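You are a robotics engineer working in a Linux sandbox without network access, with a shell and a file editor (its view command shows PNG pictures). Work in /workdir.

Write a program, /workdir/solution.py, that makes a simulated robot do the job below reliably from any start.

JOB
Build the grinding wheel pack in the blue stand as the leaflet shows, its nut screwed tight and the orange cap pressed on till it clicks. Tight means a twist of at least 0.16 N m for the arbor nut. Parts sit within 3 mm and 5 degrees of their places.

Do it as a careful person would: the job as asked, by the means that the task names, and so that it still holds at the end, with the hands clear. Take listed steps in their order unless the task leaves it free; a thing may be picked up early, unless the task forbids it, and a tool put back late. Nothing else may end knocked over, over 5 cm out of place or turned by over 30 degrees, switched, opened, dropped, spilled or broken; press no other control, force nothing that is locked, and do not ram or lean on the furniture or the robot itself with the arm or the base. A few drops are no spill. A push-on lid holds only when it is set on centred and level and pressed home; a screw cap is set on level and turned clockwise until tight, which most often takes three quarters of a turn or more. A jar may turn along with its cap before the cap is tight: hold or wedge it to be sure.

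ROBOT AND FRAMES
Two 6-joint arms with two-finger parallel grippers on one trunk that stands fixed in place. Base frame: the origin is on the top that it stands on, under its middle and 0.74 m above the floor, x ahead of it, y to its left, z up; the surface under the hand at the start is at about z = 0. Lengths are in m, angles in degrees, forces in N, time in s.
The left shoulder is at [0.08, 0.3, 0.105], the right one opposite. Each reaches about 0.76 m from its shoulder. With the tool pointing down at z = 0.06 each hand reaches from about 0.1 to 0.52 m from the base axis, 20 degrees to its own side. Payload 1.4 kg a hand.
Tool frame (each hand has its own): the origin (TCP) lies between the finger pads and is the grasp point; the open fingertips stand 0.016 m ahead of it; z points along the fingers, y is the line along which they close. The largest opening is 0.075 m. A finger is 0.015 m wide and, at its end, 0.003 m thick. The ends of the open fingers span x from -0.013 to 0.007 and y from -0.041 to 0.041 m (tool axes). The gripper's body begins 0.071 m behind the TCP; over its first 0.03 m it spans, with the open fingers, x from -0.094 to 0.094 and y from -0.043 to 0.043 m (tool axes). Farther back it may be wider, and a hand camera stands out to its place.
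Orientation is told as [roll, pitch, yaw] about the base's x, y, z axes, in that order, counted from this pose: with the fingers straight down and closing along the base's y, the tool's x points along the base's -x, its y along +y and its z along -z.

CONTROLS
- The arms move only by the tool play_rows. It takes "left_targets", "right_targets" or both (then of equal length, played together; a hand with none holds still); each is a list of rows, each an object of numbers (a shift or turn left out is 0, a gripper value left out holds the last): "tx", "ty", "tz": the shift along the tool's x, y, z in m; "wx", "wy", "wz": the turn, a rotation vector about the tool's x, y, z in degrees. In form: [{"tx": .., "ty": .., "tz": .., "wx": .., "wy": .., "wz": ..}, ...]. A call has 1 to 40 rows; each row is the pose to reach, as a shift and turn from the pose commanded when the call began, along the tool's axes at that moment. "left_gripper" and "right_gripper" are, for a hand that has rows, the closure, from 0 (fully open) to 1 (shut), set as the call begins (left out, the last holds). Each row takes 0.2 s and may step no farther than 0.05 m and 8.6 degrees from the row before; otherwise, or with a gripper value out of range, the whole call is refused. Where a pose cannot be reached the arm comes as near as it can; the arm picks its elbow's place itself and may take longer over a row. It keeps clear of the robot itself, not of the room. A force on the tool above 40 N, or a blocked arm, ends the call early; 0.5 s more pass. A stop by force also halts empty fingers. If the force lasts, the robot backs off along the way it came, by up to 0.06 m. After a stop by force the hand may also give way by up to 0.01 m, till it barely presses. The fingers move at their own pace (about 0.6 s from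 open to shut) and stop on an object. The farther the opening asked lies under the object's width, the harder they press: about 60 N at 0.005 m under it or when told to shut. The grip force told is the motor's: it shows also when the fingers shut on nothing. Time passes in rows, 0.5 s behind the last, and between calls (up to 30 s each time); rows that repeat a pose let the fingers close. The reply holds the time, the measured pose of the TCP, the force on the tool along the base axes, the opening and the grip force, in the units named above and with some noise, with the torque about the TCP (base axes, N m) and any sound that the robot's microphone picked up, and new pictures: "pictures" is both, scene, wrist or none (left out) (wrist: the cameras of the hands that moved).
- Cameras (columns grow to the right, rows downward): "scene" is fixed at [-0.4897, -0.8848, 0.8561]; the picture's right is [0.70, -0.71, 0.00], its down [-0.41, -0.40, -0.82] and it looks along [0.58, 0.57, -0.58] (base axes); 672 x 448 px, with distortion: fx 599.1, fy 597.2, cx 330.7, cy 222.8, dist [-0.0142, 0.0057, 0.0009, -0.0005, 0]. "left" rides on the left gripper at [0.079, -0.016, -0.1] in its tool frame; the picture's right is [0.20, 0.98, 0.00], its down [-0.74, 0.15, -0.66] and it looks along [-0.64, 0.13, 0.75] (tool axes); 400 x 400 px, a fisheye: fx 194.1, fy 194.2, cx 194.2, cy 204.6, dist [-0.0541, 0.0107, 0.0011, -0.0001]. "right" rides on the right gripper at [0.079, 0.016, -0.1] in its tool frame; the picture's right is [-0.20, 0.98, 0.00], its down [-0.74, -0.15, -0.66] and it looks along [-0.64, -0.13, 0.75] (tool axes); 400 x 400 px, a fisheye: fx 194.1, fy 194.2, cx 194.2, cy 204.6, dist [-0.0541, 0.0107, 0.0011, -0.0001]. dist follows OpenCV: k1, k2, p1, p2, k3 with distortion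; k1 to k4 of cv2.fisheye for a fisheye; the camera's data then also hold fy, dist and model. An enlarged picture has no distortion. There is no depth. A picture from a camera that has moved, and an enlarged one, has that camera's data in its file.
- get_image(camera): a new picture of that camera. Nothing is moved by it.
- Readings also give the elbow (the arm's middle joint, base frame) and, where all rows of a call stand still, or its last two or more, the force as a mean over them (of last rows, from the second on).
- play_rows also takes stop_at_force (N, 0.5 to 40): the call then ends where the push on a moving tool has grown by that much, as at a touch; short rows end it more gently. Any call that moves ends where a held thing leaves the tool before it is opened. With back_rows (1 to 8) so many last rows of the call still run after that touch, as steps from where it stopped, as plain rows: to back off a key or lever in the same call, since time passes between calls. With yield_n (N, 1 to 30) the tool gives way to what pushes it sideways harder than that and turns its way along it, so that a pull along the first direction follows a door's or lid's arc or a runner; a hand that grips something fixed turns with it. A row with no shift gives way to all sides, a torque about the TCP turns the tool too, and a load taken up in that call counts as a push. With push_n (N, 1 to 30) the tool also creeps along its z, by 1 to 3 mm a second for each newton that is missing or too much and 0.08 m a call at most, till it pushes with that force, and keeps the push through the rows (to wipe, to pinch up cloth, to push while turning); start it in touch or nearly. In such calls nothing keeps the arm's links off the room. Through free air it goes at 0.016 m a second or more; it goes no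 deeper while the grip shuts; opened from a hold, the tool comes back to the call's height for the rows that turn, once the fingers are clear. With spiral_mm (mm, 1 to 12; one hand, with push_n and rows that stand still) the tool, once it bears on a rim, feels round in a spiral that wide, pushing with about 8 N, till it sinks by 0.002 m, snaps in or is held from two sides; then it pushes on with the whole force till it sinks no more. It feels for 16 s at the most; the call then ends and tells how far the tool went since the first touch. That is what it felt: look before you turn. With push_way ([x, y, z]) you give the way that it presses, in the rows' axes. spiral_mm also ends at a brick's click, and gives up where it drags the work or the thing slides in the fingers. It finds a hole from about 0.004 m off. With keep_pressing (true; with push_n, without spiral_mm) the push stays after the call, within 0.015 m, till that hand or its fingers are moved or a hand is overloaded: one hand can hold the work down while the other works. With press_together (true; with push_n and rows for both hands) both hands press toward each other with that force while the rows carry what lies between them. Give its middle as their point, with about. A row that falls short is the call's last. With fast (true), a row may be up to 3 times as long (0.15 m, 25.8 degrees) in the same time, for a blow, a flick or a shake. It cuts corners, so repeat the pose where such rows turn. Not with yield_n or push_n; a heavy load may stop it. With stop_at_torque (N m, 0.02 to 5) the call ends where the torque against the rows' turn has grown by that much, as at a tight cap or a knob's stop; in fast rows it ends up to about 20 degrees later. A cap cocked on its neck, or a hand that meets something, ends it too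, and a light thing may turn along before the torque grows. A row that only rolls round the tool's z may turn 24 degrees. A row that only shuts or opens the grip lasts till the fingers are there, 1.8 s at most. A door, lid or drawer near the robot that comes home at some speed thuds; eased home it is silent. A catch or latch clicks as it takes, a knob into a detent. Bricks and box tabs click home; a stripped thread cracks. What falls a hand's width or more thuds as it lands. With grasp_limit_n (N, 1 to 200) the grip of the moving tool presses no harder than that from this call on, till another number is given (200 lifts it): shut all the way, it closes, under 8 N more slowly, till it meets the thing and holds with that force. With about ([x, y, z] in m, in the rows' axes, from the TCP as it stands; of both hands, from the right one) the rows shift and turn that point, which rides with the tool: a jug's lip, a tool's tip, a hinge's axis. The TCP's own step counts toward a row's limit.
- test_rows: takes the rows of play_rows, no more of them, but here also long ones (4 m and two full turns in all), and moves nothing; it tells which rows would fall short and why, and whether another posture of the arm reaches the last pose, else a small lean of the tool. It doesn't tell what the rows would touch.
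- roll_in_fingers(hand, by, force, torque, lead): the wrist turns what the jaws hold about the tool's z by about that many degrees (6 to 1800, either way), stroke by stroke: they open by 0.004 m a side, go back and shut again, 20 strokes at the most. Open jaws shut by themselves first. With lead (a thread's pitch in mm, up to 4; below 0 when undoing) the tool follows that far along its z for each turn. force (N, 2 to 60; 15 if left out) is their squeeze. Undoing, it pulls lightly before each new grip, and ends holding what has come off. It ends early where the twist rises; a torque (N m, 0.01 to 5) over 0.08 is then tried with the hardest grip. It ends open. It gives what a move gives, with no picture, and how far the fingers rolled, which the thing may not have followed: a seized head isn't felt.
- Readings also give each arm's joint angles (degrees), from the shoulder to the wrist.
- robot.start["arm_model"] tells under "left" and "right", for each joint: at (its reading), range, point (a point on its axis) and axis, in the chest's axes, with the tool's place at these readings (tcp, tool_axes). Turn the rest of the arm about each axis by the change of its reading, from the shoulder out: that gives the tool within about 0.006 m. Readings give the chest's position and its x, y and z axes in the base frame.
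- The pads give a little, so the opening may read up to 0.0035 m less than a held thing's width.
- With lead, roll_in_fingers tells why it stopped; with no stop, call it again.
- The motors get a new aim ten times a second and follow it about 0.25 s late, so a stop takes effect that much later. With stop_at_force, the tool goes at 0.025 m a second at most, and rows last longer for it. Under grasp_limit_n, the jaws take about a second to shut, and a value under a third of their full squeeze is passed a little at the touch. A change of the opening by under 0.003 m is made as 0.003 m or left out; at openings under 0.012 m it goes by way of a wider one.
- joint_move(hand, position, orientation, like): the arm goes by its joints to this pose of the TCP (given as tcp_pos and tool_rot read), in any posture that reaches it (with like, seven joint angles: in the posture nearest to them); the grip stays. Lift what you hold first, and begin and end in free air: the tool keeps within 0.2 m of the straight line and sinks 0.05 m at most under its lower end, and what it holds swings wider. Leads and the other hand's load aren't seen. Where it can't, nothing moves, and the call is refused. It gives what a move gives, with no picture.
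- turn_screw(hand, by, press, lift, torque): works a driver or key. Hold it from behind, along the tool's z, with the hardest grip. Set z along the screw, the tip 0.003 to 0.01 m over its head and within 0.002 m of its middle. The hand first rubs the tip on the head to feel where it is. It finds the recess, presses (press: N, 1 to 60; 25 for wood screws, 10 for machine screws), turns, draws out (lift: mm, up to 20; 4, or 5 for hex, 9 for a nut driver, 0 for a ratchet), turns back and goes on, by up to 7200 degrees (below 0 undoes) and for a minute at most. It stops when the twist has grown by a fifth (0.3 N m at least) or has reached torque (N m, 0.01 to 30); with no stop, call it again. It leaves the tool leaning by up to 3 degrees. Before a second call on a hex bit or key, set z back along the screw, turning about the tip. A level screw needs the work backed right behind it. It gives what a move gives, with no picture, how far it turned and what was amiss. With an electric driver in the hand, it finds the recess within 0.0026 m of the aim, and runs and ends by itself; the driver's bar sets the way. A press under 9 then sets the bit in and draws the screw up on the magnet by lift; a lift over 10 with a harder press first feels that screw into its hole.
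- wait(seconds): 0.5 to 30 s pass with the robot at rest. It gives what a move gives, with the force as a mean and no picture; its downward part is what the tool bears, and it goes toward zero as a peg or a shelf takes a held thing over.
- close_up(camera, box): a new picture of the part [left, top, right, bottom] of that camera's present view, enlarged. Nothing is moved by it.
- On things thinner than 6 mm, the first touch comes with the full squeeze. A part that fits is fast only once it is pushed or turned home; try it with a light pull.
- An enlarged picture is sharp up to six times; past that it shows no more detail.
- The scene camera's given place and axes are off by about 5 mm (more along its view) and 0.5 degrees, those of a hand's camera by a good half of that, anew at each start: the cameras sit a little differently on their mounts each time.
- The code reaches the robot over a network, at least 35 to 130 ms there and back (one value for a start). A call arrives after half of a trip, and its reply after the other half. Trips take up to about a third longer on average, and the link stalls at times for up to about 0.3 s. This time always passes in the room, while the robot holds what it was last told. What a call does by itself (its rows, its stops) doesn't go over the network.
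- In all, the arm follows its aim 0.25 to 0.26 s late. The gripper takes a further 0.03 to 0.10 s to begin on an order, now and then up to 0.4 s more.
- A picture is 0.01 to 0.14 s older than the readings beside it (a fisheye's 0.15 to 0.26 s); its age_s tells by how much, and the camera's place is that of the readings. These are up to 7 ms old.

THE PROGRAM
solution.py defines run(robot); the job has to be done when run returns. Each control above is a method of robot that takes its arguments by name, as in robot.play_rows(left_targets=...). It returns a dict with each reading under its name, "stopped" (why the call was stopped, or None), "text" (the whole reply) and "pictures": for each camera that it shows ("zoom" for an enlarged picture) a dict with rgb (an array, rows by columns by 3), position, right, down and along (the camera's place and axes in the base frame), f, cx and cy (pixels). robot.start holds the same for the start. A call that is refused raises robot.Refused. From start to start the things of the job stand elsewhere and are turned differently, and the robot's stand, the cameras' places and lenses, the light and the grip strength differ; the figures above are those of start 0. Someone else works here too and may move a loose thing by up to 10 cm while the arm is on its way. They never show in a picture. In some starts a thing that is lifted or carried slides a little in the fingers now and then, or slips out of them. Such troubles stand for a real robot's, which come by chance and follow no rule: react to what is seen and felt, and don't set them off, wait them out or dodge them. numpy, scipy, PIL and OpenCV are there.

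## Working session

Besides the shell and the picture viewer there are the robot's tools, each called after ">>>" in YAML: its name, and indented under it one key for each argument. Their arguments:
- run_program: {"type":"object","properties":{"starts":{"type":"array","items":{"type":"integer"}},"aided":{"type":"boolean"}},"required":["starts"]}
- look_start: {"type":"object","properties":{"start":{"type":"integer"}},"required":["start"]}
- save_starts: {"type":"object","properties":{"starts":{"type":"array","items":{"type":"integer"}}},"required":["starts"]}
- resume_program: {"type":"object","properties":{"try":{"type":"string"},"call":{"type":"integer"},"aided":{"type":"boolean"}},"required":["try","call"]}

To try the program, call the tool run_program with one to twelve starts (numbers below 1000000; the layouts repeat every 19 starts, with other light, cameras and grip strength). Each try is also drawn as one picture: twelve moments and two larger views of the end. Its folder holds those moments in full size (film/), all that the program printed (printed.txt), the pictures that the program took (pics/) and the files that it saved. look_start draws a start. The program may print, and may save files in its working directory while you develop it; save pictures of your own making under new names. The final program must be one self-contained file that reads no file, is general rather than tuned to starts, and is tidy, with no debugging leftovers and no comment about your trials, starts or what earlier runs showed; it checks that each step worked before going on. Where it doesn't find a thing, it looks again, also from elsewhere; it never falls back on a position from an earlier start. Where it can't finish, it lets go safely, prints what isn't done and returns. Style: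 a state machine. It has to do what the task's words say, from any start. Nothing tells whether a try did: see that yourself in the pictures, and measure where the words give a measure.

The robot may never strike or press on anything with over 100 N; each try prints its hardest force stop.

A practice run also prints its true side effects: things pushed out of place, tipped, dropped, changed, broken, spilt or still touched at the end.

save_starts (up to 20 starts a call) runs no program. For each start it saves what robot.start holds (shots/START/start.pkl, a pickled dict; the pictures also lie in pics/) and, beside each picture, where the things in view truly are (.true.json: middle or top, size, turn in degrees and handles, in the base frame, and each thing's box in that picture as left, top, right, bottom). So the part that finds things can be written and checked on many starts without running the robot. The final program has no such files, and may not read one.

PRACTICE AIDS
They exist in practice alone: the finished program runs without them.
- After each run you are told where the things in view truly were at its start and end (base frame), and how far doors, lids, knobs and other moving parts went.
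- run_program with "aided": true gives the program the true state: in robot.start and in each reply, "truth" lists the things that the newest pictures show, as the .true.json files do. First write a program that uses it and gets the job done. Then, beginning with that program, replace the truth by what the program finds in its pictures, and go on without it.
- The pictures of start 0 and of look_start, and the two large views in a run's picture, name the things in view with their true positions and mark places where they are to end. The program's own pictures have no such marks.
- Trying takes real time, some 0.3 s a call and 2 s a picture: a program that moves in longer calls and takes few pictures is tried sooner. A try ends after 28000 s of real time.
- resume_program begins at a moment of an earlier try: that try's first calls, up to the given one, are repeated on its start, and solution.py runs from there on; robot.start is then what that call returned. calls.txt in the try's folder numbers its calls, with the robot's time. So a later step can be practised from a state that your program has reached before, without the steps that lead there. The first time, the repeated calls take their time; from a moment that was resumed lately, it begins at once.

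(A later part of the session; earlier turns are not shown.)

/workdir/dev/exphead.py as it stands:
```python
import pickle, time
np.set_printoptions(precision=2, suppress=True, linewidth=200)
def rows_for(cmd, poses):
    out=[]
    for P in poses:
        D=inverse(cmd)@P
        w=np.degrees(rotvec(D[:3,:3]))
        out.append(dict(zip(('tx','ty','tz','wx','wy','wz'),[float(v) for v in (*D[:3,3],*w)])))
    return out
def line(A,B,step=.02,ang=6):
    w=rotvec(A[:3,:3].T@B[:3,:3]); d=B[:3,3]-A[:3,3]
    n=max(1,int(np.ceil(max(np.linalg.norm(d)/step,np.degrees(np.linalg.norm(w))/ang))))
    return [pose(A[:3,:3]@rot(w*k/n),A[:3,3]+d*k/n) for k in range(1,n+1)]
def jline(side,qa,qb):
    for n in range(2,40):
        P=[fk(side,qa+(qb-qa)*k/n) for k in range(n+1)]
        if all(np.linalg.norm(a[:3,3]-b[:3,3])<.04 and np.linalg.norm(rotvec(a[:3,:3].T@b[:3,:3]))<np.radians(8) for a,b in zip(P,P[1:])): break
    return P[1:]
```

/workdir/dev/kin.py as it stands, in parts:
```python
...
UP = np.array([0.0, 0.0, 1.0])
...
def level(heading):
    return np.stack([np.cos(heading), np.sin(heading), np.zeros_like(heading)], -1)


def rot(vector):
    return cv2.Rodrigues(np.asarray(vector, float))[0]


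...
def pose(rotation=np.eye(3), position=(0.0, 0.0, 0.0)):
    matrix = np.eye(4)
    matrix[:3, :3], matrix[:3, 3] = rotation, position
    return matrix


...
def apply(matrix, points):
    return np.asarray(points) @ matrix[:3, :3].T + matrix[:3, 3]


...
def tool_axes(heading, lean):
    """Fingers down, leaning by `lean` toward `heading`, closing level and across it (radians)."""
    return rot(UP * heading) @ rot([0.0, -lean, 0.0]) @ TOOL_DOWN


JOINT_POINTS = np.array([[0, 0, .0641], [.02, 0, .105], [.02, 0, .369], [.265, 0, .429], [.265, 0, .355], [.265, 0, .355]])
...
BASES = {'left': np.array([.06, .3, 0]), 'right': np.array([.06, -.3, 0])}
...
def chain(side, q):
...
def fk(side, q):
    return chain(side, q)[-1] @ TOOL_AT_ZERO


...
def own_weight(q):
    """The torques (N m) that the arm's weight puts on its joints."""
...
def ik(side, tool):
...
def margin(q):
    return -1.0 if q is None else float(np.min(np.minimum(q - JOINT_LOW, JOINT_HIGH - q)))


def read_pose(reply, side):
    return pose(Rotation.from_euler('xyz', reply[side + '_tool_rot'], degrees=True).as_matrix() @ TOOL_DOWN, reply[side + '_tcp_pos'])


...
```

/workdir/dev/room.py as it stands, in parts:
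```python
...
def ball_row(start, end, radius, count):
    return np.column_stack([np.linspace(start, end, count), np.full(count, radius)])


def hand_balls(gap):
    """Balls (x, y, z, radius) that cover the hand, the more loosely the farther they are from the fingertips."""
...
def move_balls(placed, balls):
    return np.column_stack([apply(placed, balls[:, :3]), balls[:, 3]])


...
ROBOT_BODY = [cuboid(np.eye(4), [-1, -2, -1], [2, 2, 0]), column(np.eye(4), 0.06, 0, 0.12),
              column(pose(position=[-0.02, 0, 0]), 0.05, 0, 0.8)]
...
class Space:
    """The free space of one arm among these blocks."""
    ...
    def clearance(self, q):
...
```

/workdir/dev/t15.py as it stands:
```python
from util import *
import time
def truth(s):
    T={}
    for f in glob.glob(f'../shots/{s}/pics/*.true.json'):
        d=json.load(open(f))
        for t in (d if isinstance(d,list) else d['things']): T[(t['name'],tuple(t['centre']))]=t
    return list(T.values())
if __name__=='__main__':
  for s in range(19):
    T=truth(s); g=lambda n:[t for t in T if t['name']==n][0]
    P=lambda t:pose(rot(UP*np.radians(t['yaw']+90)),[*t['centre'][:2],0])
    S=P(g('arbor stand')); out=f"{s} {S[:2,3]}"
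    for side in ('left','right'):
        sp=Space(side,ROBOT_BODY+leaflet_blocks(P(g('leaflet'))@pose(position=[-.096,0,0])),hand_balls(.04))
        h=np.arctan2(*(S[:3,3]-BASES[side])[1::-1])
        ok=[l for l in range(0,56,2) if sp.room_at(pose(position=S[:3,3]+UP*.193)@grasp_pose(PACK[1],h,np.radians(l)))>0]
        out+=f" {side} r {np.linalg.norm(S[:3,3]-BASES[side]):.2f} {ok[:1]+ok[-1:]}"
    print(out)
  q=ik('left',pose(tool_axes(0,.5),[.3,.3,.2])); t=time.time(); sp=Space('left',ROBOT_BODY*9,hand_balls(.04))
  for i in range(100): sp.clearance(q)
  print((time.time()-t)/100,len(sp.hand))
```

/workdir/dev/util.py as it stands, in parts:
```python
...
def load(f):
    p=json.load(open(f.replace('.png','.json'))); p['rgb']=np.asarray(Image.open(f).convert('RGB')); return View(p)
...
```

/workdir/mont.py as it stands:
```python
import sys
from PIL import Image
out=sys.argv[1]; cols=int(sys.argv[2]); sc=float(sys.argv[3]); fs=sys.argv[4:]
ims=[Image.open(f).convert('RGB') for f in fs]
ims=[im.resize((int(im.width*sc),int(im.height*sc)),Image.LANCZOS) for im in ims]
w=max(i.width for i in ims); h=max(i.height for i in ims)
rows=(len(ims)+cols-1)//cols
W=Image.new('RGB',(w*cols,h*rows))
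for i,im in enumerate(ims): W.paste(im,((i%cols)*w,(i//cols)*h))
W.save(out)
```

View /tmp/a.png

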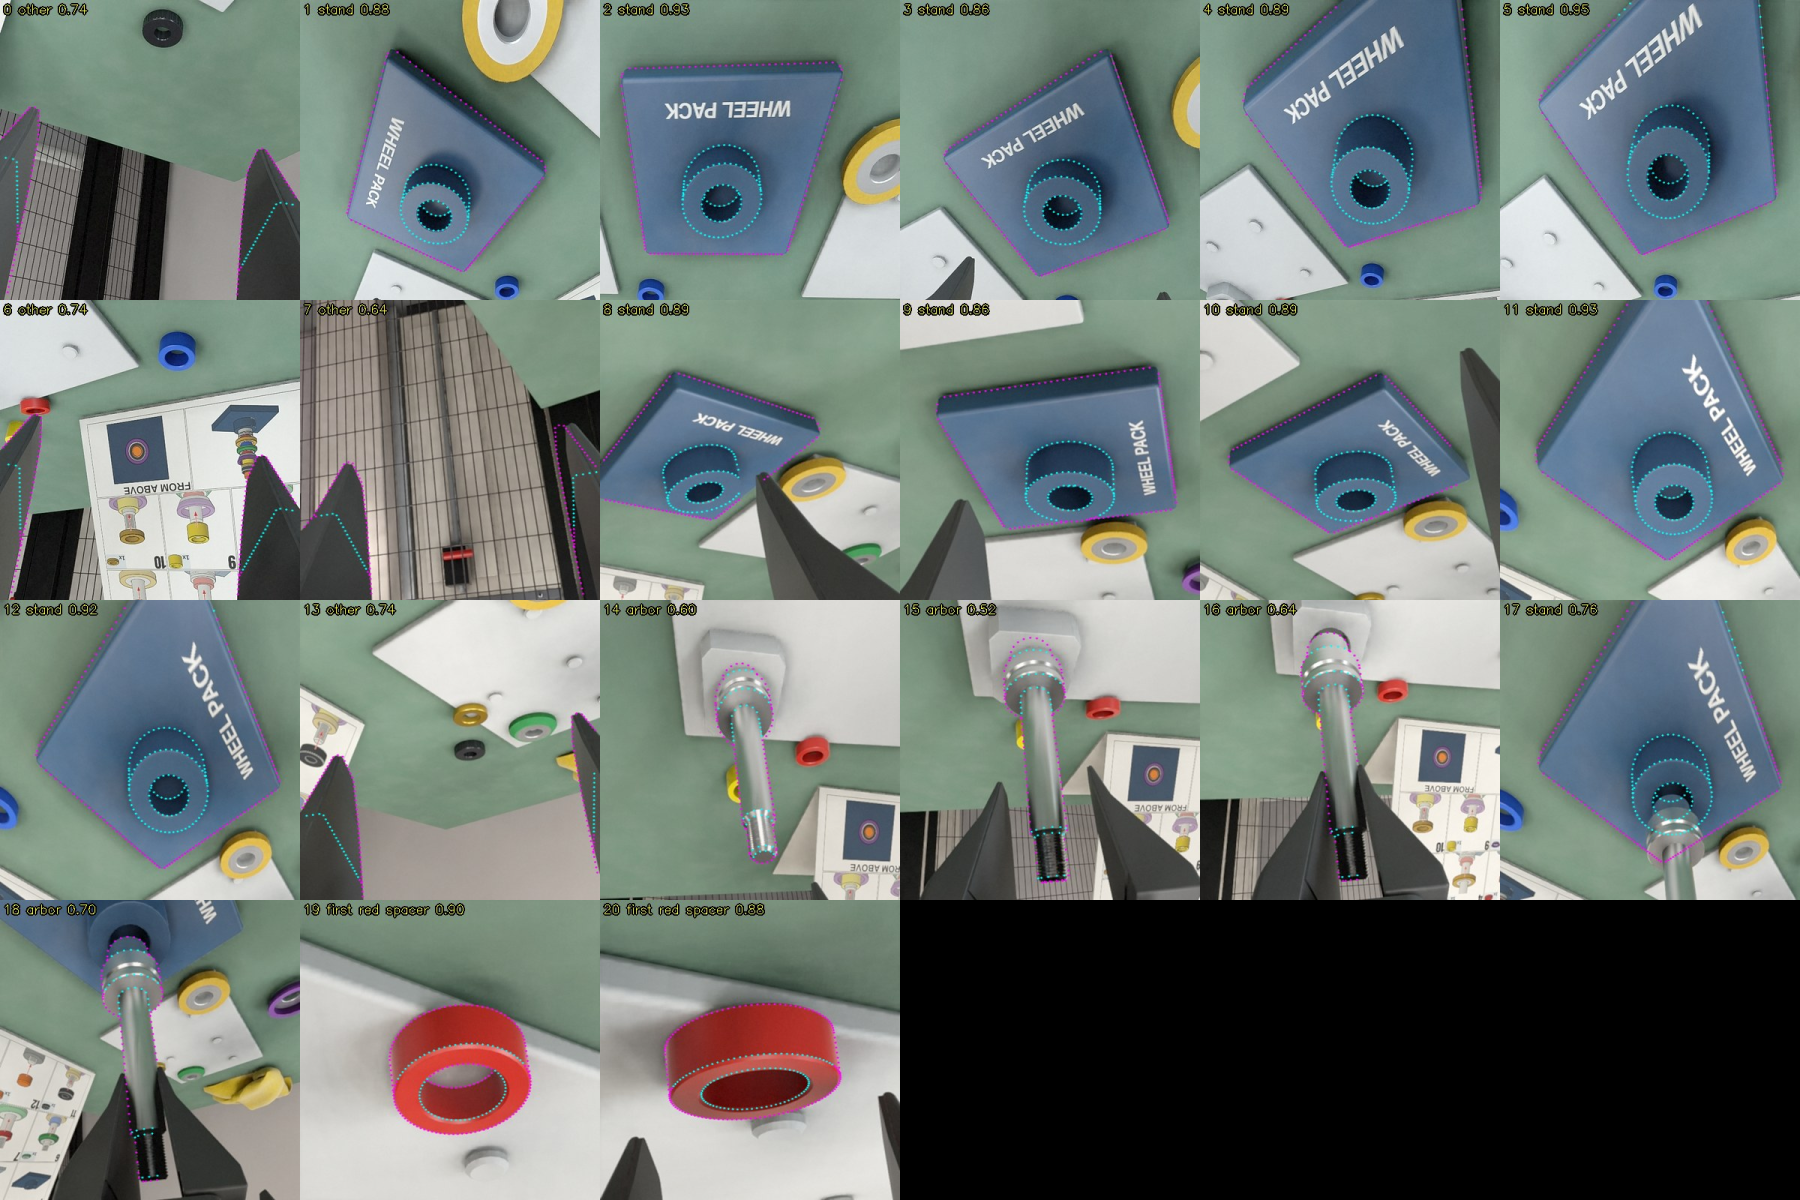

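```bash
cd /workdir/dev; cat > t16.py <<'EOF'
from util import *
out=pickle.load(open('cal.pkl','rb'))
for st,(S,L) in out.items():
  for side in ('right','left'):
    if (st,side)==(12,'right'): continue
    E=[e for e in L if e['side']==side]
    q=np.array([ik(side,read_pose(e['reply'],side)) for e in E]); c=np.array([ik(side,e['cmd']) for e in E])
    g=np.array([own_weight(a) for a in q])[1:]; d=np.degrees(c-q)[1:]; m=np.degrees(np.diff(c,axis=0))
    s=f'{st} {side}'
    for j in range(6):
        k=(np.abs(m[:,j])>3)&(np.abs(d).max(1)<2.5); sg=np.sign(m[k,j])
        A=np.c_[sg,np.ones(k.sum())]
        if j==1: A=np.c_[A,sg*np.abs(g[k,j]),g[k,j]]
        x=np.linalg.lstsq(A,d[k,j],rcond=None)[0]; s+=f' | {np.round(x,3).tolist()} {np.std(d[k,j]-A@x):.2f}'
    print(s)
EOF
python t16.py
cat > exp5.py <<'EOF'
import re
def run(robot):
    rng=np.random.default_rng(0); log=[]
    side='right'
    for n in range(160):
        q1=rng.uniform(-1.6,1.7); lean=rng.uniform(-.3,.9); turn=rng.uniform(-1.7,1.7)*(n%3>0); z=rng.choice([.02,.02,.03,.06,.1,.15,.2])
        P=[pose(tool_axes(q1+turn,lean),BASES[side]+level(q1)*r+UP*z) for r in np.arange(.29,.05,-.008)]
        if margin(ik(side,P[0]))<.05: continue
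        c=read_pose(robot.start,side); q0=ik(side,c)
        P=[fk(side,q0+(ik(side,P[0])-q0)*k/5) for k in range(1,5)]+P
        t=robot.test_rows(right_targets=rows_for(c,P))['text']
        log.append((q1,lean,turn,z,P,t))
    print(log[0][-1][:600]); print(log[1][-1][:600])
    pickle.dump(log,open('log.pkl','wb'))
EOF
cat kin.py cam.py exphead.py exp5.py > ../solution.py
```

```text
1 right | [0.447, 0.126] 0.21 | [0.36, 0.091, 0.11, -0.024] 0.18 | [1.158, -0.205] 0.19 | [1.12, -0.027] 0.20 | [0.944, 0.106] 0.21 | [0.73, 0.072] 0.16
1 left | [0.445, 0.023] 0.22 | [0.669, 0.265, 0.052, -0.081] 0.19 | [1.104, -0.132] 0.16 | [1.403, -0.027] 0.18 | [0.903, -0.011] 0.21 | [0.846, 0.015] 0.19
12 left | [0.275, 0.048] 0.29 | [0.462, 0.088, 0.035, 0.006] 0.29 | [1.157, -0.218] 0.43 | [1.159, -0.052] 0.39 | [1.0, 0.024] 0.22 | [0.717, 0.031] 0.25
15 right | [0.306, 0.035] 0.27 | [0.465, 0.096, 0.072, -0.0] 0.21 | [1.174, -0.264] 0.27 | [1.273, -0.024] 0.22 | [1.229, -0.076] 0.21 | [0.838, -0.012] 0.16
15 left | [0.5, -0.427] 0.36 | [0.863, -0.622, -0.003, 0.019] 0.46 | [1.233, 0.418] 0.51 | [1.283, -0.485] 0.38 | [1.163, -0.048] 0.37 | [0.878, -0.85] 0.56
```

>>> run_program:
  starts: [3]
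  aided: true

```text
start 3: the program ran to its end; ended at 11 s after 140 calls; force stops 0; side effects: none; picture: runs/009_start3/film.png
truly, at the start (base frame, m): arbor stand middle [0.266, 0.132, 0.023], turned -90.0 degrees; grinding arbor middle [0.363, -0.195, 0.087], turned -90.0 degrees; red spacer middle [0.241, -0.14, 0.013], turned 16.0 degrees; gold flat wheel middle [0.254, 0.256, 0.013], turned 78.0 degrees; blue spacer middle [0.404, 0.06, 0.008], turned -7.0 degrees; green bevel wheel middle [0.363, 0.455, 0.014], turned -90.0 degrees; red spacer middle [0.415, -0.121, 0.01], turned 169.0 degrees; purple cup wheel middle [0.171, 0.345, 0.009], turned -14.0 degrees; yellow spacer middle [0.454, -0.186, 0.011], turned 42.0 degrees; brass washer middle [0.4, 0.379, 0.012], turned -17.0 degrees; arbor nut middle [0.457, 0.463, 0.006], turned 55.0 degrees; thread cap middle [0.071, -0.126, 0.008], turned 157.0 degrees; wheel board middle [0.32, 0.37, 0.007], turned -90.0 degrees; spacer board middle [0.32, -0.11, 0.015], turned -90.0 degrees; leaflet middle [0.578, 0.103, 0.133], turned -96.0 degrees; duster middle [0.286, 0.642, 0.023], its own corners [[0.331, 0.68, 0.001], [0.387, 0.584, 0.002], [0.283, 0.656, 0.058], [0.262, 0.745, 0.001]], 23% lying open
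truly, at the end (base frame, m): arbor stand middle [0.266, 0.132, 0.023], turned -90.0 degrees; grinding arbor middle [0.363, -0.195, 0.087], turned -90.0 degrees; red spacer middle [0.241, -0.14, 0.013], turned 16.0 degrees; gold flat wheel middle [0.254, 0.256, 0.013], turned 78.0 degrees; blue spacer middle [0.404, 0.06, 0.008], turned -7.0 degrees; green bevel wheel middle [0.363, 0.455, 0.014], turned -90.0 degrees; red spacer middle [0.415, -0.121, 0.01], turned 169.0 degrees; purple cup wheel middle [0.171, 0.345, 0.009], turned -14.0 degrees; yellow spacer middle [0.454, -0.186, 0.011], turned 42.0 degrees; brass washer middle [0.4, 0.379, 0.012], turned -17.0 degrees; arbor nut middle [0.457, 0.463, 0.006], turned 55.0 degrees; thread cap middle [0.071, -0.126, 0.008], turned 157.0 degrees; wheel board middle [0.32, 0.37, 0.007], turned -90.0 degrees; spacer board middle [0.32, -0.11, 0.015], turned -90.0 degrees; leaflet middle [0.578, 0.103, 0.133], turned -96.0 degrees; duster middle [0.286, 0.642, 0.023], its own corners [[0.331, 0.68, 0.001], [0.387, 0.584, 0.002], [0.283, 0.656, 0.058], [0.262, 0.745, 0.001]], 23% lying open
right hand would fall short: row 21, 22, 23, 24, 25, 26, 27, 28, 29, 30, 31, 32, 33, 34 (row 21: the arm would meet the robot's body; short by 0.005 m and 0.0 degrees; no clear posture reaches the last pose from here)
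right hand would fall short: row 18, 19, 20, 21, 22, 23, 24, 25, 26, 27, 28, 29, 30, 31, 32, 33, 34 (row 18: the arm would meet the robot's body; short by 0.003 m and 0.0 degrees; no clear posture reaches the last pose from here)
```

```bash
cd /workdir/dev; cat > t17.py <<'EOF'
from util import *
import re
log=pickle.load(open('../runs/009_start3/log.pkl','rb')); R=[]
for q1,lean,turn,z,P,t in log:
    m=re.search(r'\(row (\d+): ([^;]*); short by ([\d.]+) m',t)
    if not m: print('none',t[:80]); continue
    k=int(m[1])-1
    if k<5: continue
    T=pose(position=level(q1)*min(float(m[3]),.01))@P[k]; q=ik('right',T)
    if q is None: continue
    loc=lambda p:rot(-UP*q[0])@(p-BASES['right'])*1000
    R.append((m[2][-12:],*np.degrees([q1,lean,turn]),z*1000,np.linalg.norm(T[:2,3]-BASES['right'][:2])*1000,np.degrees(q),loc(apply(T,[.079,.016,-.1])),1000*Space('right',ROBOT_BODY[1:],hand_balls(.075)).clearance(q),T))
np.set_printoptions(precision=0)
pickle.dump(R,open('self.pkl','wb'))
for r in sorted(R,key=lambda r:(round(r[3]/30),r[4],r[2]))[::2]: print(r[0],'q1 %4.0f lean %3.0f turn %3.0f z %3.0f r %3.0f'%r[1:6],r[6],'cam',r[7],'%.0f'%r[8])
EOF
python t17.py
```

```text
none every row is in reach
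none every row is in reach
robot's body q1  -15 lean  -4 turn -80 z  20 r 129 [-36. -23.  58. -33.  -3.  59.] cam [ 96. 117. 125.] 6
robot's body q1   47 lean  25 turn -92 z  20 r 148 [ 58. -21.  56. -28.  24. 105.] cam [187.  77.  77.] 25
robot's body q1   63 lean  -2 turn -83 z  60 r 138 [ 43. -26.  50. -23.  -2.  64.] cam [111. 120. 163.] 14
robot's body q1   30 lean  25 turn -83 z 100 r 116 [ 45. -35.  44.  -5.  25.  99.] cam [144.  81. 158.] -5
robot's body q1   60 lean  46 turn -46 z  20 r 158 [ 94. -37.  68. -42.  45.  75.] cam [124.  39.  32.] 18
he shoulder) q1    1 lean  51 turn -62 z  20 r 130 [ 48. -20.  64. -22.  47. 119.] cam [145.  20.  22.] -1000
robot's body q1  -29 lean  48 turn -59 z  30 r 136 [ 13. -27.  63. -23.  47. 106.] cam [140.  30.  39.] -3
robot's body q1   65 lean   1 turn -68 z 100 r 112 [ 48. -32.  43. -12.   1.  51.] cam [ 69. 105. 199.] -1
he shoulder) q1   66 lean  37 turn -51 z 150 r 123 [ 97. -41.  36.  -2.  37.  80.] cam [104.  60. 182.] -1000
he shoulder) q1  -42 lean  40 turn -64 z 200 r 208 [-21. -18.  15.  -2.  40.  82.] cam [198.  53. 226.] -1000
robot's body q1   66 lean   9 turn -34 z  20 r 108 [ 62. -36.  62. -34.   4.  29.] cam [ 34.  69. 106.] -29
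robot's body q1   56 lean  43 turn -36 z  30 r 183 [ 77. -40.  67. -53.  35.  49.] cam [116.  47.  50.] 17
robot's body q1   14 lean   3 turn -17 z  60 r 106 [ 10. -30.  51. -23.   1.  13.] cam [ 28.  42. 156.] -10
robot's body q1   58 lean  38 turn -35 z 100 r 105 [ 95. -55.  52. -10.  36.  68.] cam [ 60.  59. 131.] -13
he shoulder) q1   76 lean  26 turn -28 z 150 r  76 [ 95. -54.  37.  -2.  19.  44.] cam [  5.  70. 205.] -1000
robot's body q1   72 lean -13 turn  -0 z  20 r 137 [ 72.  -1.  44. -30.   0.  -0.] cam [ 83.  16. 135.] 2
robot's body q1    8 lean  -2 turn   0 z  20 r 161 [  8.  -8.  47. -37.  -0.   0.] cam [ 85.  16. 122.] 3
robot's body q1   17 lean  10 turn   0 z  20 r 186 [ 17. -14.  51. -46.  -0.  -0.] cam [ 91.  16. 105.] 8
robot's body q1   -5 lean  18 turn   0 z  20 r 198 [ -5. -20.  55. -53.   0.   0.] cam [92. 16. 91.] 9
robot's body q1   71 lean  22 turn  -3 z  20 r 198 [ 72. -24.  58. -56.   1.   3.] cam [89. 21. 84.] 5
robot's body q1   73 lean  26 turn  -1 z  20 r 203 [ 73. -28.  61. -60.   0.   1.] cam [88. 17. 74.] 5
robot's body q1  -68 lean  29 turn   0 z  20 r 206 [-68. -29.  62. -62.  -0.  -0.] cam [88. 16. 69.] 5
robot's body q1  -17 lean  45 turn  12 z  20 r 196 [-26. -52.  76. -68. -15. -15.] cam [70.  1. 34.] -12
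robot's body q1    7 lean  12 turn  -0 z  30 r 188 [  7. -17.  50. -45.   0.   0.] cam [ 90.  16. 111.] 7
robot's body q1  -12 lean  23 turn  -0 z  30 r 204 [-12. -25.  56. -55.   0.   0.] cam [92. 16. 91.] 9
robot's body q1   24 lean  31 turn   0 z  30 r 208 [ 24. -32.  62. -61.   0.   0.] cam [89. 16. 76.] 6
robot's body q1   77 lean  39 turn  -4 z  30 r 261 [ 78. -24.  62. -77.   3.   4.] cam [138.  21.  57.] 0
robot's body q1  -55 lean -13 turn   0 z  60 r 116 [-55. -11.  43. -20.  -0.  -0.] cam [ 61.  16. 175.] 10
robot's body q1   64 lean  19 turn   0 z  60 r 192 [ 64. -26.  49. -43.  -0.  -0.] cam [ 84.  16. 128.] 1
robot's body q1   27 lean  47 turn -12 z  60 r 200 [ 37. -53.  68. -59.  15.  15.] cam [85. 28. 71.] -8
robot's body q1  -55 lean  -9 turn   1 z 100 r  96 [-55. -21.  39. -10.   0.  -1.] cam [ 34.  14. 211.] 39
robot's body q1   24 lean   9 turn   0 z 100 r 124 [ 24. -33.  43. -19.  -0.  -0.] cam [ 30.  16. 186.] 19
robot's body q1   64 lean  10 turn  -6 z 100 r  99 [ 63. -39.  45. -15.   1.   6.] cam [  6.  27. 185.] 18
robot's body q1   75 lean  18 turn  -0 z 100 r 156 [ 75. -34.  44. -28.   0.  -0.] cam [ 50.  16. 171.] 3
robot's body q1   52 lean  25 turn  -0 z 100 r 176 [ 52. -37.  46. -34.   0.   0.] cam [ 62.  16. 157.] -11
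he shoulder) q1   76 lean  -2 turn  -0 z 150 r 106 [ 76. -25.  29.  -2.  -0.  -0.] cam [ 30.  16. 252.] -1000
he shoulder) q1  -49 lean   8 turn  -0 z 150 r  81 [-49. -39.  33.  -2.   0.   0.] cam [-11.  16. 238.] -1000
robot's body q1   37 lean  40 turn   0 z 150 r 154 [ 37. -55.  44. -29.  -0.  -0.] cam [ 29.  16. 175.] 4
robot's body q1   27 lean  49 turn  -0 z 150 r 191 [ 27. -55.  49. -42.   0.   0.] cam [ 64.  16. 157.] -15
he shoulder) q1   60 lean  16 turn   0 z 200 r 123 [ 60. -33.  19.  -2.   0.   0.] cam [ 20.  16. 275.] -1000
he shoulder) q1  -41 lean  29 turn   0 z 200 r  81 [-41. -52.  25.  -2.  -0.  -0.] cam [-37.  16. 249.] -1000
he shoulder) q1  -39 lean  33 turn   0 z 200 r  72 [-39. -57.  26.  -2.   0.   0.] cam [-49.  16. 241.] -1000
robot's body q1  -23 lean -12 turn  30 z  20 r 141 [-12.  -3.  46. -32.   4. -19.] cam [ 80. -29. 134.] 6
robot's body q1   36 lean   5 turn  41 z  20 r 137 [ 43. -23.  56. -37.  -3. -34.] cam [ 55. -52. 113.] -0
robot's body q1    6 lean  40 turn  30 z  20 r 174 [-13. -45.  71. -55. -29. -40.] cam [ 70. -27.  46.] -2
robot's body q1   74 lean -11 turn  41 z  30 r 259 [ 83.  18.  19. -27.   6. -31.] cam [198. -57. 143.] -29
robot's body q1  -48 lean  31 turn  38 z  30 r 131 [-65. -48.  65. -36. -25. -51.] cam [ 44. -50.  76.] -6
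robot's body q1  -18 lean  26 turn  18 z  60 r 201 [-22. -29.  52. -47.  -9. -19.] cam [ 88. -15. 116.] 8
robot's body q1   19 lean -14 turn  41 z 100 r  97 [ 38. -18.  40.  -8.   5. -22.] cam [ 38. -36. 217.] 11
robot's body q1  -66 lean   4 turn  42 z 100 r  99 [-56. -35.  44. -12.  -2. -32.] cam [ 16. -49. 194.] 4
he shoulder) q1  -65 lean  29 turn  42 z 150 r  96 [-88. -48.  37.  -2. -26. -62.] cam [ 24. -62. 199.] -1000
he shoulder) q1   78 lean  49 turn  20 z 200 r 120 [ 30. -53.  31.  -1. -45. -59.] cam [ 18. -23. 206.] -1000
robot's body q1   46 lean  -5 turn  71 z  20 r 139 [ 66. -17.  55. -34.   4. -51.] cam [ 75. -91. 127.] 21
robot's body q1   39 lean  46 turn  63 z  20 r 130 [  -2.  -25.   63.  -24.  -44. -110.] cam [113. -41.  34.] -6
robot's body q1  -17 lean  -1 turn  48 z  30 r 108 [ -3. -26.  57. -30.   1. -34.] cam [ 32. -57. 132.] -9
robot's body q1  -87 lean  -6 turn  75 z  60 r 154 [-68. -18.  46. -25.   5. -55.] cam [ 94. -98. 168.] 34
he shoulder) q1  -75 lean  10 turn  73 z 150 r 119 [-69. -33.  31.  -2.  -9. -66.] cam [ 65. -94. 235.] -1000
he shoulder) q1   -0 lean  52 turn  54 z 150 r 159 [-40. -31.  38.  -2. -51. -96.] cam [114. -26. 150.] -1000
he shoulder) q1   -2 lean  46 turn  52 z 200 r 174 [-32. -29.  23.  -2. -45. -78.] cam [117. -36. 214.] -1000
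robot's body q1  -33 lean  16 turn  76 z  20 r 131 [-35. -32.  60. -32. -16. -77.] cam [ 93. -94.  94.] 4
robot's body q1    4 lean  35 turn  81 z  20 r 131 [ -22.  -24.   59.  -24.  -33. -109.] cam [136. -66.  57.] 6
he shoulder) q1  -90 lean  36 turn  93 z  60 r 162 [-111.  -14.   44.  -13.  -33. -118.] cam [186. -62.  95.] -1000
he shoulder) q1  -40 lean  31 turn  86 z 150 r 203 [ -53.  -13.   20.   -2.  -31. -102.] cam [202. -73. 195.] -1000
```

```bash
cd /workdir/dev; cat > t18.py <<'EOF'
from util import *
from t15 import truth
for s in range(19):
    T=truth(s); print(s,len(T),end=' ')
    for t in T:
        if 'size' in t and t['size'][0]<.1:
            c=np.array(t['centre']); r=[np.linalg.norm((c-b)[:2]) for b in BASES.values()]
            if min(r)<.18 or np.hypot(*c[:2])<.16 or min(r)>.48: print(t['name'],t['centre'][:2],'r',np.round(r,2),t['tilt'] or '',end='; ')
    print()
EOF
python t18.py
```

```text
0 15 red spacer [0.228, -0.253] r [0.58 0.17] 27; arbor nut [0.082, 0.131] r [0.17 0.43] ; 
1 16 blue spacer [0.098, -0.132] r [0.43 0.17] ; purple cup wheel [0.182, 0.302] r [0.12 0.61] ; 
2 16 purple cup wheel [0.096, 0.475] r [0.18 0.78] ; brass washer [0.169, 0.247] r [0.12 0.56] ; 
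3 16 purple cup wheel [0.171, 0.345] r [0.12 0.65] ; thread cap [0.071, -0.126] r [0.43 0.17] ; 
4 16 gold flat wheel [0.085, -0.1] r [0.4 0.2] ; brass washer [0.567, 0.101] r [0.54 0.65] ; thread cap [0.2, -0.334] r [0.65 0.14] ; 
5 16 gold flat wheel [0.237, 0.328] r [0.18 0.65] ; red spacer [0.515, -0.13] r [0.63 0.49] ; yellow spacer [0.07, -0.114] r [0.41 0.19] ; 
6 16 blue spacer [0.153, -0.285] r [0.59 0.09] 17; brass washer [0.062, 0.143] r [0.16 0.44] ; arbor nut [0.185, 0.221] r [0.15 0.54] ; 
7 15 gold flat wheel [0.152, 0.2] r [0.14 0.51] ; arbor nut [0.152, 0.399] r [0.14 0.71] ; thread cap [0.07, -0.154] r [0.45 0.15] ; 
8 16 gold flat wheel [0.064, 0.154] r [0.15 0.45] ; purple cup wheel [0.146, -0.007] r [0.32 0.31] ; yellow spacer [0.204, -0.296] r [0.61 0.14] ; thread cap [0.143, -0.434] r [0.74 0.16] ; 
9 16 red spacer [0.237, -0.308] r [0.63 0.18] ; 
10 16 
11 15 red spacer [0.177, -0.373] r [0.68 0.14] ; blue spacer [0.165, -0.439] r [0.75 0.17] ; purple cup wheel [0.111, -0.097] r [0.4  0.21] ; brass washer [0.094, 0.098] r [0.2 0.4] ; arbor nut [0.563, 0.131] r [0.53 0.66] ; 
12 16 gold flat wheel [0.114, 0.152] r [0.16 0.46] ; 
13 15 gold flat wheel [0.072, 0.078] r [0.22 0.38] ; brass washer [0.163, 0.22] r [0.13 0.53] ; 
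14 16 blue spacer [0.058, -0.464] r [0.76 0.16] ; purple cup wheel [0.12, 0.162] r [0.15 0.47] ; arbor nut [0.221, 0.231] r [0.18 0.55] ; 
15 16 thread cap [0.087, -0.138] r [0.44 0.16] ; 
16 16 purple cup wheel [0.135, 0.014] r [0.3  0.32] ; thread cap [0.191, -0.286] r [0.6  0.13] ; 
17 16 gold flat wheel [0.112, 0.155] r [0.15 0.46] ; 
18 16 red spacer [0.239, -0.286] r [0.61 0.18] ; blue spacer [0.571, -0.129] r [0.67 0.54] ; purple cup wheel [0.162, 0.332] r [0.11 0.64] ; 
```

```bash
cd /workdir/dev; cat > exp5.py <<'EOF'
import re
def run(robot):
    log=[]; side='right'; c=read_pose(robot.start,side); q0=ik(side,c)
    for q1,z,g in ((0,.02,0),(1.5,.02,0),(0,.05,0),(0,.02,.4)):
      if g: robot.play_rows(right_targets=[{}]*4,right_gripper=g)
      print(q1,z,g)
      for lean in range(-35,46,10):
        s='%3d:'%lean
        for turn in range(-120,121,20):
            P=[pose(tool_axes(q1+np.radians(turn),np.radians(lean)),BASES[side]+level(q1)*r+UP*z) for r in np.arange(.23,.05,-.008)]
            if margin(ik(side,P[0]))<.03: s+='    -'; continue
            P=[fk(side,q0+(ik(side,P[0])-q0)*k/5) for k in range(1,5)]+P
            t=robot.test_rows(right_targets=rows_for(c,P))['text']
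            log.append((q1,np.radians(lean),np.radians(turn),z,P,t))
            m=re.search(r'\(row (\d+): ([^;]*); short by ([\d.]+) m',t)
            s+=' %3d%s'%(230-8*(int(m[1])-5)+min(8,1000*float(m[3])),' ' if 'body' in m[2] else 'j') if m else '  ok '
        print(s)
    pickle.dump(log,open('log.pkl','wb'))
EOF
cat kin.py cam.py exphead.py exp5.py > ../solution.py
```

```text
(no output)
```

>>> run_program:
  starts: [6]
  aided: true

```text
start 6: the program ran to its end; ended at 55 s after 418 calls; force stops 0; side effects: none; picture: runs/010_start6/film.png
truly, at the start (base frame, m): arbor stand middle [0.248, -0.101, 0.023], turned -90.0 degrees; grinding arbor middle [0.298, -0.463, 0.087], turned -89.0 degrees; red spacer middle [0.297, -0.521, 0.009], turned 14.0 degrees; gold flat wheel middle [0.332, 0.037, 0.013], turned -23.0 degrees; blue spacer middle [0.153, -0.285, 0.012], turned -67.0 degrees; green bevel wheel middle [0.309, 0.213, 0.014], turned -92.0 degrees; red spacer middle [0.355, -0.38, 0.009], turned -105.0 degrees; purple cup wheel middle [0.477, 0.153, 0.009], turned 69.0 degrees; yellow spacer middle [0.413, -0.451, 0.011], turned -77.0 degrees; brass washer middle [0.062, 0.143, 0.004], turned -52.0 degrees; arbor nut middle [0.185, 0.221, 0.014], turned -113.0 degrees; thread cap middle [0.261, -0.218, 0.008], turned 5.0 degrees; spacer board middle [0.255, -0.378, 0.015], turned -89.0 degrees; leaflet middle [0.519, -0.116, 0.133], turned -92.0 degrees; duster middle [0.236, 0.392, 0.023], its own corners [[0.281, 0.43, 0.001], [0.337, 0.334, 0.002], [0.233, 0.406, 0.058], [0.212, 0.495, 0.001]], 23% lying open; wheel board middle [0.264, 0.129, 0.007], turned -92.0 degrees
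truly, at the end (base frame, m): arbor stand middle [0.248, -0.101, 0.023], turned -90.0 degrees; grinding arbor middle [0.298, -0.463, 0.087], turned -89.0 degrees; red spacer middle [0.297, -0.521, 0.009], turned 14.0 degrees; gold flat wheel middle [0.332, 0.037, 0.013], turned -23.0 degrees; blue spacer middle [0.153, -0.285, 0.012], turned -67.0 degrees; green bevel wheel middle [0.309, 0.213, 0.014], turned -92.0 degrees; red spacer middle [0.355, -0.38, 0.009], turned -105.0 degrees; purple cup wheel middle [0.477, 0.153, 0.009], turned 69.0 degrees; yellow spacer middle [0.413, -0.451, 0.011], turned -77.0 degrees; brass washer middle [0.062, 0.143, 0.004], turned -52.0 degrees; arbor nut middle [0.185, 0.221, 0.014], turned -113.0 degrees; thread cap middle [0.261, -0.218, 0.008], turned 5.0 degrees; spacer board middle [0.255, -0.378, 0.015], turned -89.0 degrees; leaflet middle [0.519, -0.116, 0.133], turned -92.0 degrees; duster middle [0.236, 0.392, 0.023], its own corners [[0.281, 0.43, 0.001], [0.337, 0.334, 0.002], [0.233, 0.406, 0.058], [0.212, 0.495, 0.001]], 23% lying open; wheel board middle [0.264, 0.129, 0.007], turned -92.0 degrees
02   99  123  150 
-25: 150  126  110   78   68   86  113  118  118  105  110  123  156 
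-15: 149  130  122   99   70  101  134  138  131  100  118  125  150 
 -5: 148  133  126  113   86  114  154  155  134  113  125  130  150 
  5: 150  134  132  123  101  134  174  173  139  122  126  133  150 
 15:    - 134  133  131  110  150  195  190  147  126  131  134     -
 25:    - 132  133  134  118  155  202  198  130  132  132  133     -
 35:    -    - 131  134  137  179  202  196  173  130  131     -    -
 45:    -    - 158j 130  145  182  190  190  174  126  157j    -    -
1.5 0.02 0
-35: 190  173  157  142  122  238  238  238  238  246  246  246  238 
-25: 190  172  158  142  125  238  238  238  238  238  238  238  238 
-15: 187  171  165  148  129  238  238  238  238  238  238  238j 238j
 -5: 185  170  166  153  234  238  238  238  238  238  238  238j 238j
  5: 238  238  170  158  234  238  238  238  238  238  238  238j 238j
 15:    - 238  173  235  235  235  238  238  153  170  238  238j    -
 25:    - 238  174  238  236  154  236  198  163  174  172  238j    -
 35:    -    - 245  238  237  195  238  238  174  182  172     -    -
 45:    -    - 246  238  235  205  238  238  187  190  171     -    -
0 0.05 0
-35: 153  129  110   90   78     -    -    -  94   89  110  126  157 
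-25: 150  131  118   99   77   73  100  102  102   98  118  129  150 
-15: 154  133  125  107   82   85  118  121  116  107  124  131  153 
 -5: 153  134  130  116   91   94  141  142  125  117  126  133  154 
  5: 149  134  133  124  101  106  164  163  126  126  132  133  150 
 15:    - 132  134  131  113  134  186  182  133  134  134  132     -
 25:    - 126  134  138  124  154  206  203  142  140  134  129     -
 35:    -    - 133  142  132  165  214  211  130  142  134     -    -
 45:    -    - 158j 142  137  182  213  206  166  142  156j    -    -
0 0.02 0.4
-35: 132  107   86   68   60   78   94  100  102  102   93  108  140 
-25: 139  110   99   77   62   86  113  118  118  105   98  108  142 
-15: 134  115  108   92   70  101  134  138  131   94  105  110  139 
 -5: 132  118  114  102   86  114  154  155  134  102  110  115  133 
  5: 134  118  117  113  100  134  174  173  139  110  114  118  134 
 15:    - 118  118  118  110  150  195  190  147  117  116  118     -
 25:    - 117  118  123  118  155  202  198  130  118  117  118     -
 35:    -    - 116  125  137  179  202  196  173  125  117     -    -
 45:    -    - 158j 124  145  182  190  190  174  122  157j    -    -
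```

```bash
cd /workdir/dev; cat > t17.py <<'EOF'
from util import *
import re
D=[]
for f in ('009_start3','010_start6'):
  log=pickle.load(open(f'../runs/{f}/log.pkl','rb'))
  for n,(q1,lean,turn,z,P,t) in enumerate(log):
    m=re.search(r'\(row (\d+): ([^;]*); short by ([\d.]+) m and ([\d.]+)',t)
    if not m or int(m[1])<6 or 'body' not in m[2] or float(m[3])>.0085: continue
    T=pose(position=level(q1)*float(m[3]))@P[int(m[1])-1]; q=ik('right',T)
    if q is None: continue
    D.append(dict(T=T,q=q,gap=.045 if f[1]=='1' and n>=len(log)-105 else .075,key=(round(np.degrees(q1)),round(np.degrees(lean)),round(np.degrees(turn)),z)))
def sd(p,c,r,top):
    a=np.hypot(*(p[:,:2]-c[:2]).T)-r; b=p[:,2]-top
    return np.hypot(np.maximum(a,0),np.maximum(b,0))+np.minimum(np.maximum(a,b),0)
for d in D:
    d['h']=move_balls(d['T'],hand_balls(d['gap'])[6:]); F=chain('right',d['q']); d['u']=apply(F[1],JOINT_POINTS[1:3])
def clear(x,full=False):
    out=[]
    for d in D:
        b=np.concatenate([move_balls(d['T'],np.concatenate([[x[:4]],ball_row(x[:3],[.01,0,-.12],x[4],4)[1:]])),d['h']]); p=b[:,:3]
        u=d['u']; t=np.clip((p-u[0])@(u[1]-u[0])/.264**2,0,1)
        c=np.array([sd(p,BASES['right'],x[5],x[6]),sd(p,BASES['right']+.02*level(d['q'][0]),x[7],x[8])+np.maximum(0,x[12]-p[:,2]),np.linalg.norm(p-u[0]-t[:,None]*(u[1]-u[0]),axis=1)-x[9],sd(p,np.array([x[10],0]),x[11],1)])-b[:,3]
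        out.append((c.min(),*np.unravel_index(c.argmin(),c.shape)) if full else c.min())
    return np.array(out)
x0=np.array([.085,.016,-.104,.02,.015,.06,.06,.045,.14,.04,0.02,.06,.06])
x=least_squares(lambda x:np.r_[clear(x),(x-x0)*.1],x0,loss='soft_l1',f_scale=.003).x
np.set_printoptions(precision=0); print(x*1000); c=clear(x,True); print(len(D),np.percentile(c[:,0]*1000,[0,5,25,50,75,95,100]))
for d,cc in zip(D,c):
    if abs(cc[0])>.008: print(d['key'],d['gap'],d['T'][:3,3]*1000,cc*[1000,1,1])
print(np.bincount(c[:,1].astype(int)))
EOF
python t17.py; python ../mont.py /tmp/a.png 2 1.3 ../shots/{6,18,4,13}/pics/000_scene.png
```

```text
[  87.   21. -115.   17.   22.   38.   60.   42.  141.   40.   81.   59.   74.]
313 [-52.  -8.  -2.   0.   2.  13.  34.]
(46, 20, 85, np.float64(0.02)) 0.075 [ 158. -197.   20.] [ 11.   1. 185.]
(77, 39, -4, np.float64(0.03)) 0.075 [121. -46.  30.] [-52.   3. 165.]
(60, 46, -46, np.float64(0.02)) 0.075 [ 139. -163.   20.] [13.  1. 15.]
(44, -16, 50, np.float64(0.02)) 0.075 [ 155. -207.   20.] [16.  1.  0.]
(64, 11, 0, np.float64(0.02)) 0.075 [ 143. -130.   20.] [ -9.   3. 189.]
(72, -13, 0, np.float64(0.02)) 0.075 [ 103. -170.   20.] [-9.  3. 41.]
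(62, 29, 89, np.float64(0.06)) 0.075 [ 128. -173.   60.] [ 14.   1. 186.]
(49, 41, -70, np.float64(0.02)) 0.075 [ 164. -180.   20.] [ 28.   1. 197.]
(41, 39, 0, np.float64(0.02)) 0.075 [ 234. -147.   20.] [30.  1.  1.]
(72, 31, 0, np.float64(0.06)) 0.075 [127. -98.  60.] [-22.   3. 189.]
(53, 22, -79, np.float64(0.02)) 0.075 [ 149. -179.   20.] [ 18.   1. 197.]
(71, 22, -3, np.float64(0.02)) 0.075 [ 123. -112.   20.] [-23.   3. 189.]
(-87, -6, 75, np.float64(0.06)) 0.075 [  68. -454.   60.] [ 27.   1. 184.]
(83, -7, 18, np.float64(0.1)) 0.075 [  72. -203.  100.] [-9.  2.  0.]
(-78, -16, 16, np.float64(0.06)) 0.075 [  84. -411.   60.] [-8.  2.  0.]
(-91, 5, 96, np.float64(0.02)) 0.075 [  58. -466.   20.] [ 34.   1. 186.]
(63, -2, -83, np.float64(0.06)) 0.075 [ 124. -178.   60.] [  8.   1. 196.]
(56, 43, -36, np.float64(0.03)) 0.075 [ 163. -149.   30.] [33.  1.  5.]
(-48, 28, -46, np.float64(0.03)) 0.075 [ 154. -405.   30.] [ 9.  1. 15.]
(0, -35, -120, 0.02) 0.075 [ 202. -300.   20.] [16.  1. 14.]
(0, -35, -80, 0.02) 0.075 [ 159. -300.   20.] [ -9.   1. 196.]
(0, -35, 80, 0.02) 0.075 [ 159. -300.   20.] [ -9.   1. 184.]
(0, -35, 120, 0.02) 0.075 [ 210. -300.   20.] [23.  1. 44.]
(0, -25, 120, 0.02) 0.075 [ 216. -300.   20.] [26.  1. 43.]
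(0, -15, -120, 0.02) 0.075 [ 209. -300.   20.] [ 11.   1. 199.]
(0, 35, -20, 0.02) 0.075 [ 239. -300.   20.] [10.  1.  1.]
(0, 35, 40, 0.02) 0.075 [ 233. -300.   20.] [17.  1.  1.]
(86, -35, -100, 0.02) 0.075 [  72. -127.   20.] [ 15.   3. 160.]
(86, -35, -80, 0.02) 0.075 [  71. -143.   20.] [ 14.   3. 184.]
(86, -25, -100, 0.02) 0.075 [  72. -128.   20.] [ 11.   3. 184.]
(86, 15, 60, 0.02) 0.075 [  72. -130.   20.] [-15.   3. 201.]
(86, 45, -20, 0.02) 0.075 [ 75. -96.  20.] [ 12.   3. 135.]
(86, 45, 40, 0.02) 0.075 [  73. -113.   20.] [  9.   3. 201.]
(86, 45, 60, 0.02) 0.075 [  73. -110.   20.] [-12.   3. 201.]
(0, -35, 40, 0.05) 0.075 [ 154. -300.   50.] [-9.  2.  0.]
(0, -35, 60, 0.05) 0.075 [ 149. -300.   50.] [ -8.   1. 136.]
(0, -35, 120, 0.05) 0.075 [ 217. -300.   50.] [ 11.   1. 187.]
(0, 35, 40, 0.05) 0.075 [ 190. -300.   50.] [-10.   1.  45.]
(0, 45, -40, 0.05) 0.075 [ 197. -300.   50.] [-10.   1.  15.]
(0, -35, 120, 0.02) 0.045 [ 200. -300.   20.] [14.  1. 44.]
(0, -25, -120, 0.02) 0.045 [ 199. -300.   20.] [12.  1.  8.]
(0, -15, 120, 0.02) 0.045 [ 199. -300.   20.] [11.  1. 43.]
(0, 35, -20, 0.02) 0.045 [ 239. -300.   20.] [10.  1.  1.]
(0, 35, 40, 0.02) 0.045 [ 233. -300.   20.] [17.  1.  1.]
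[  5 238  36  34]
```

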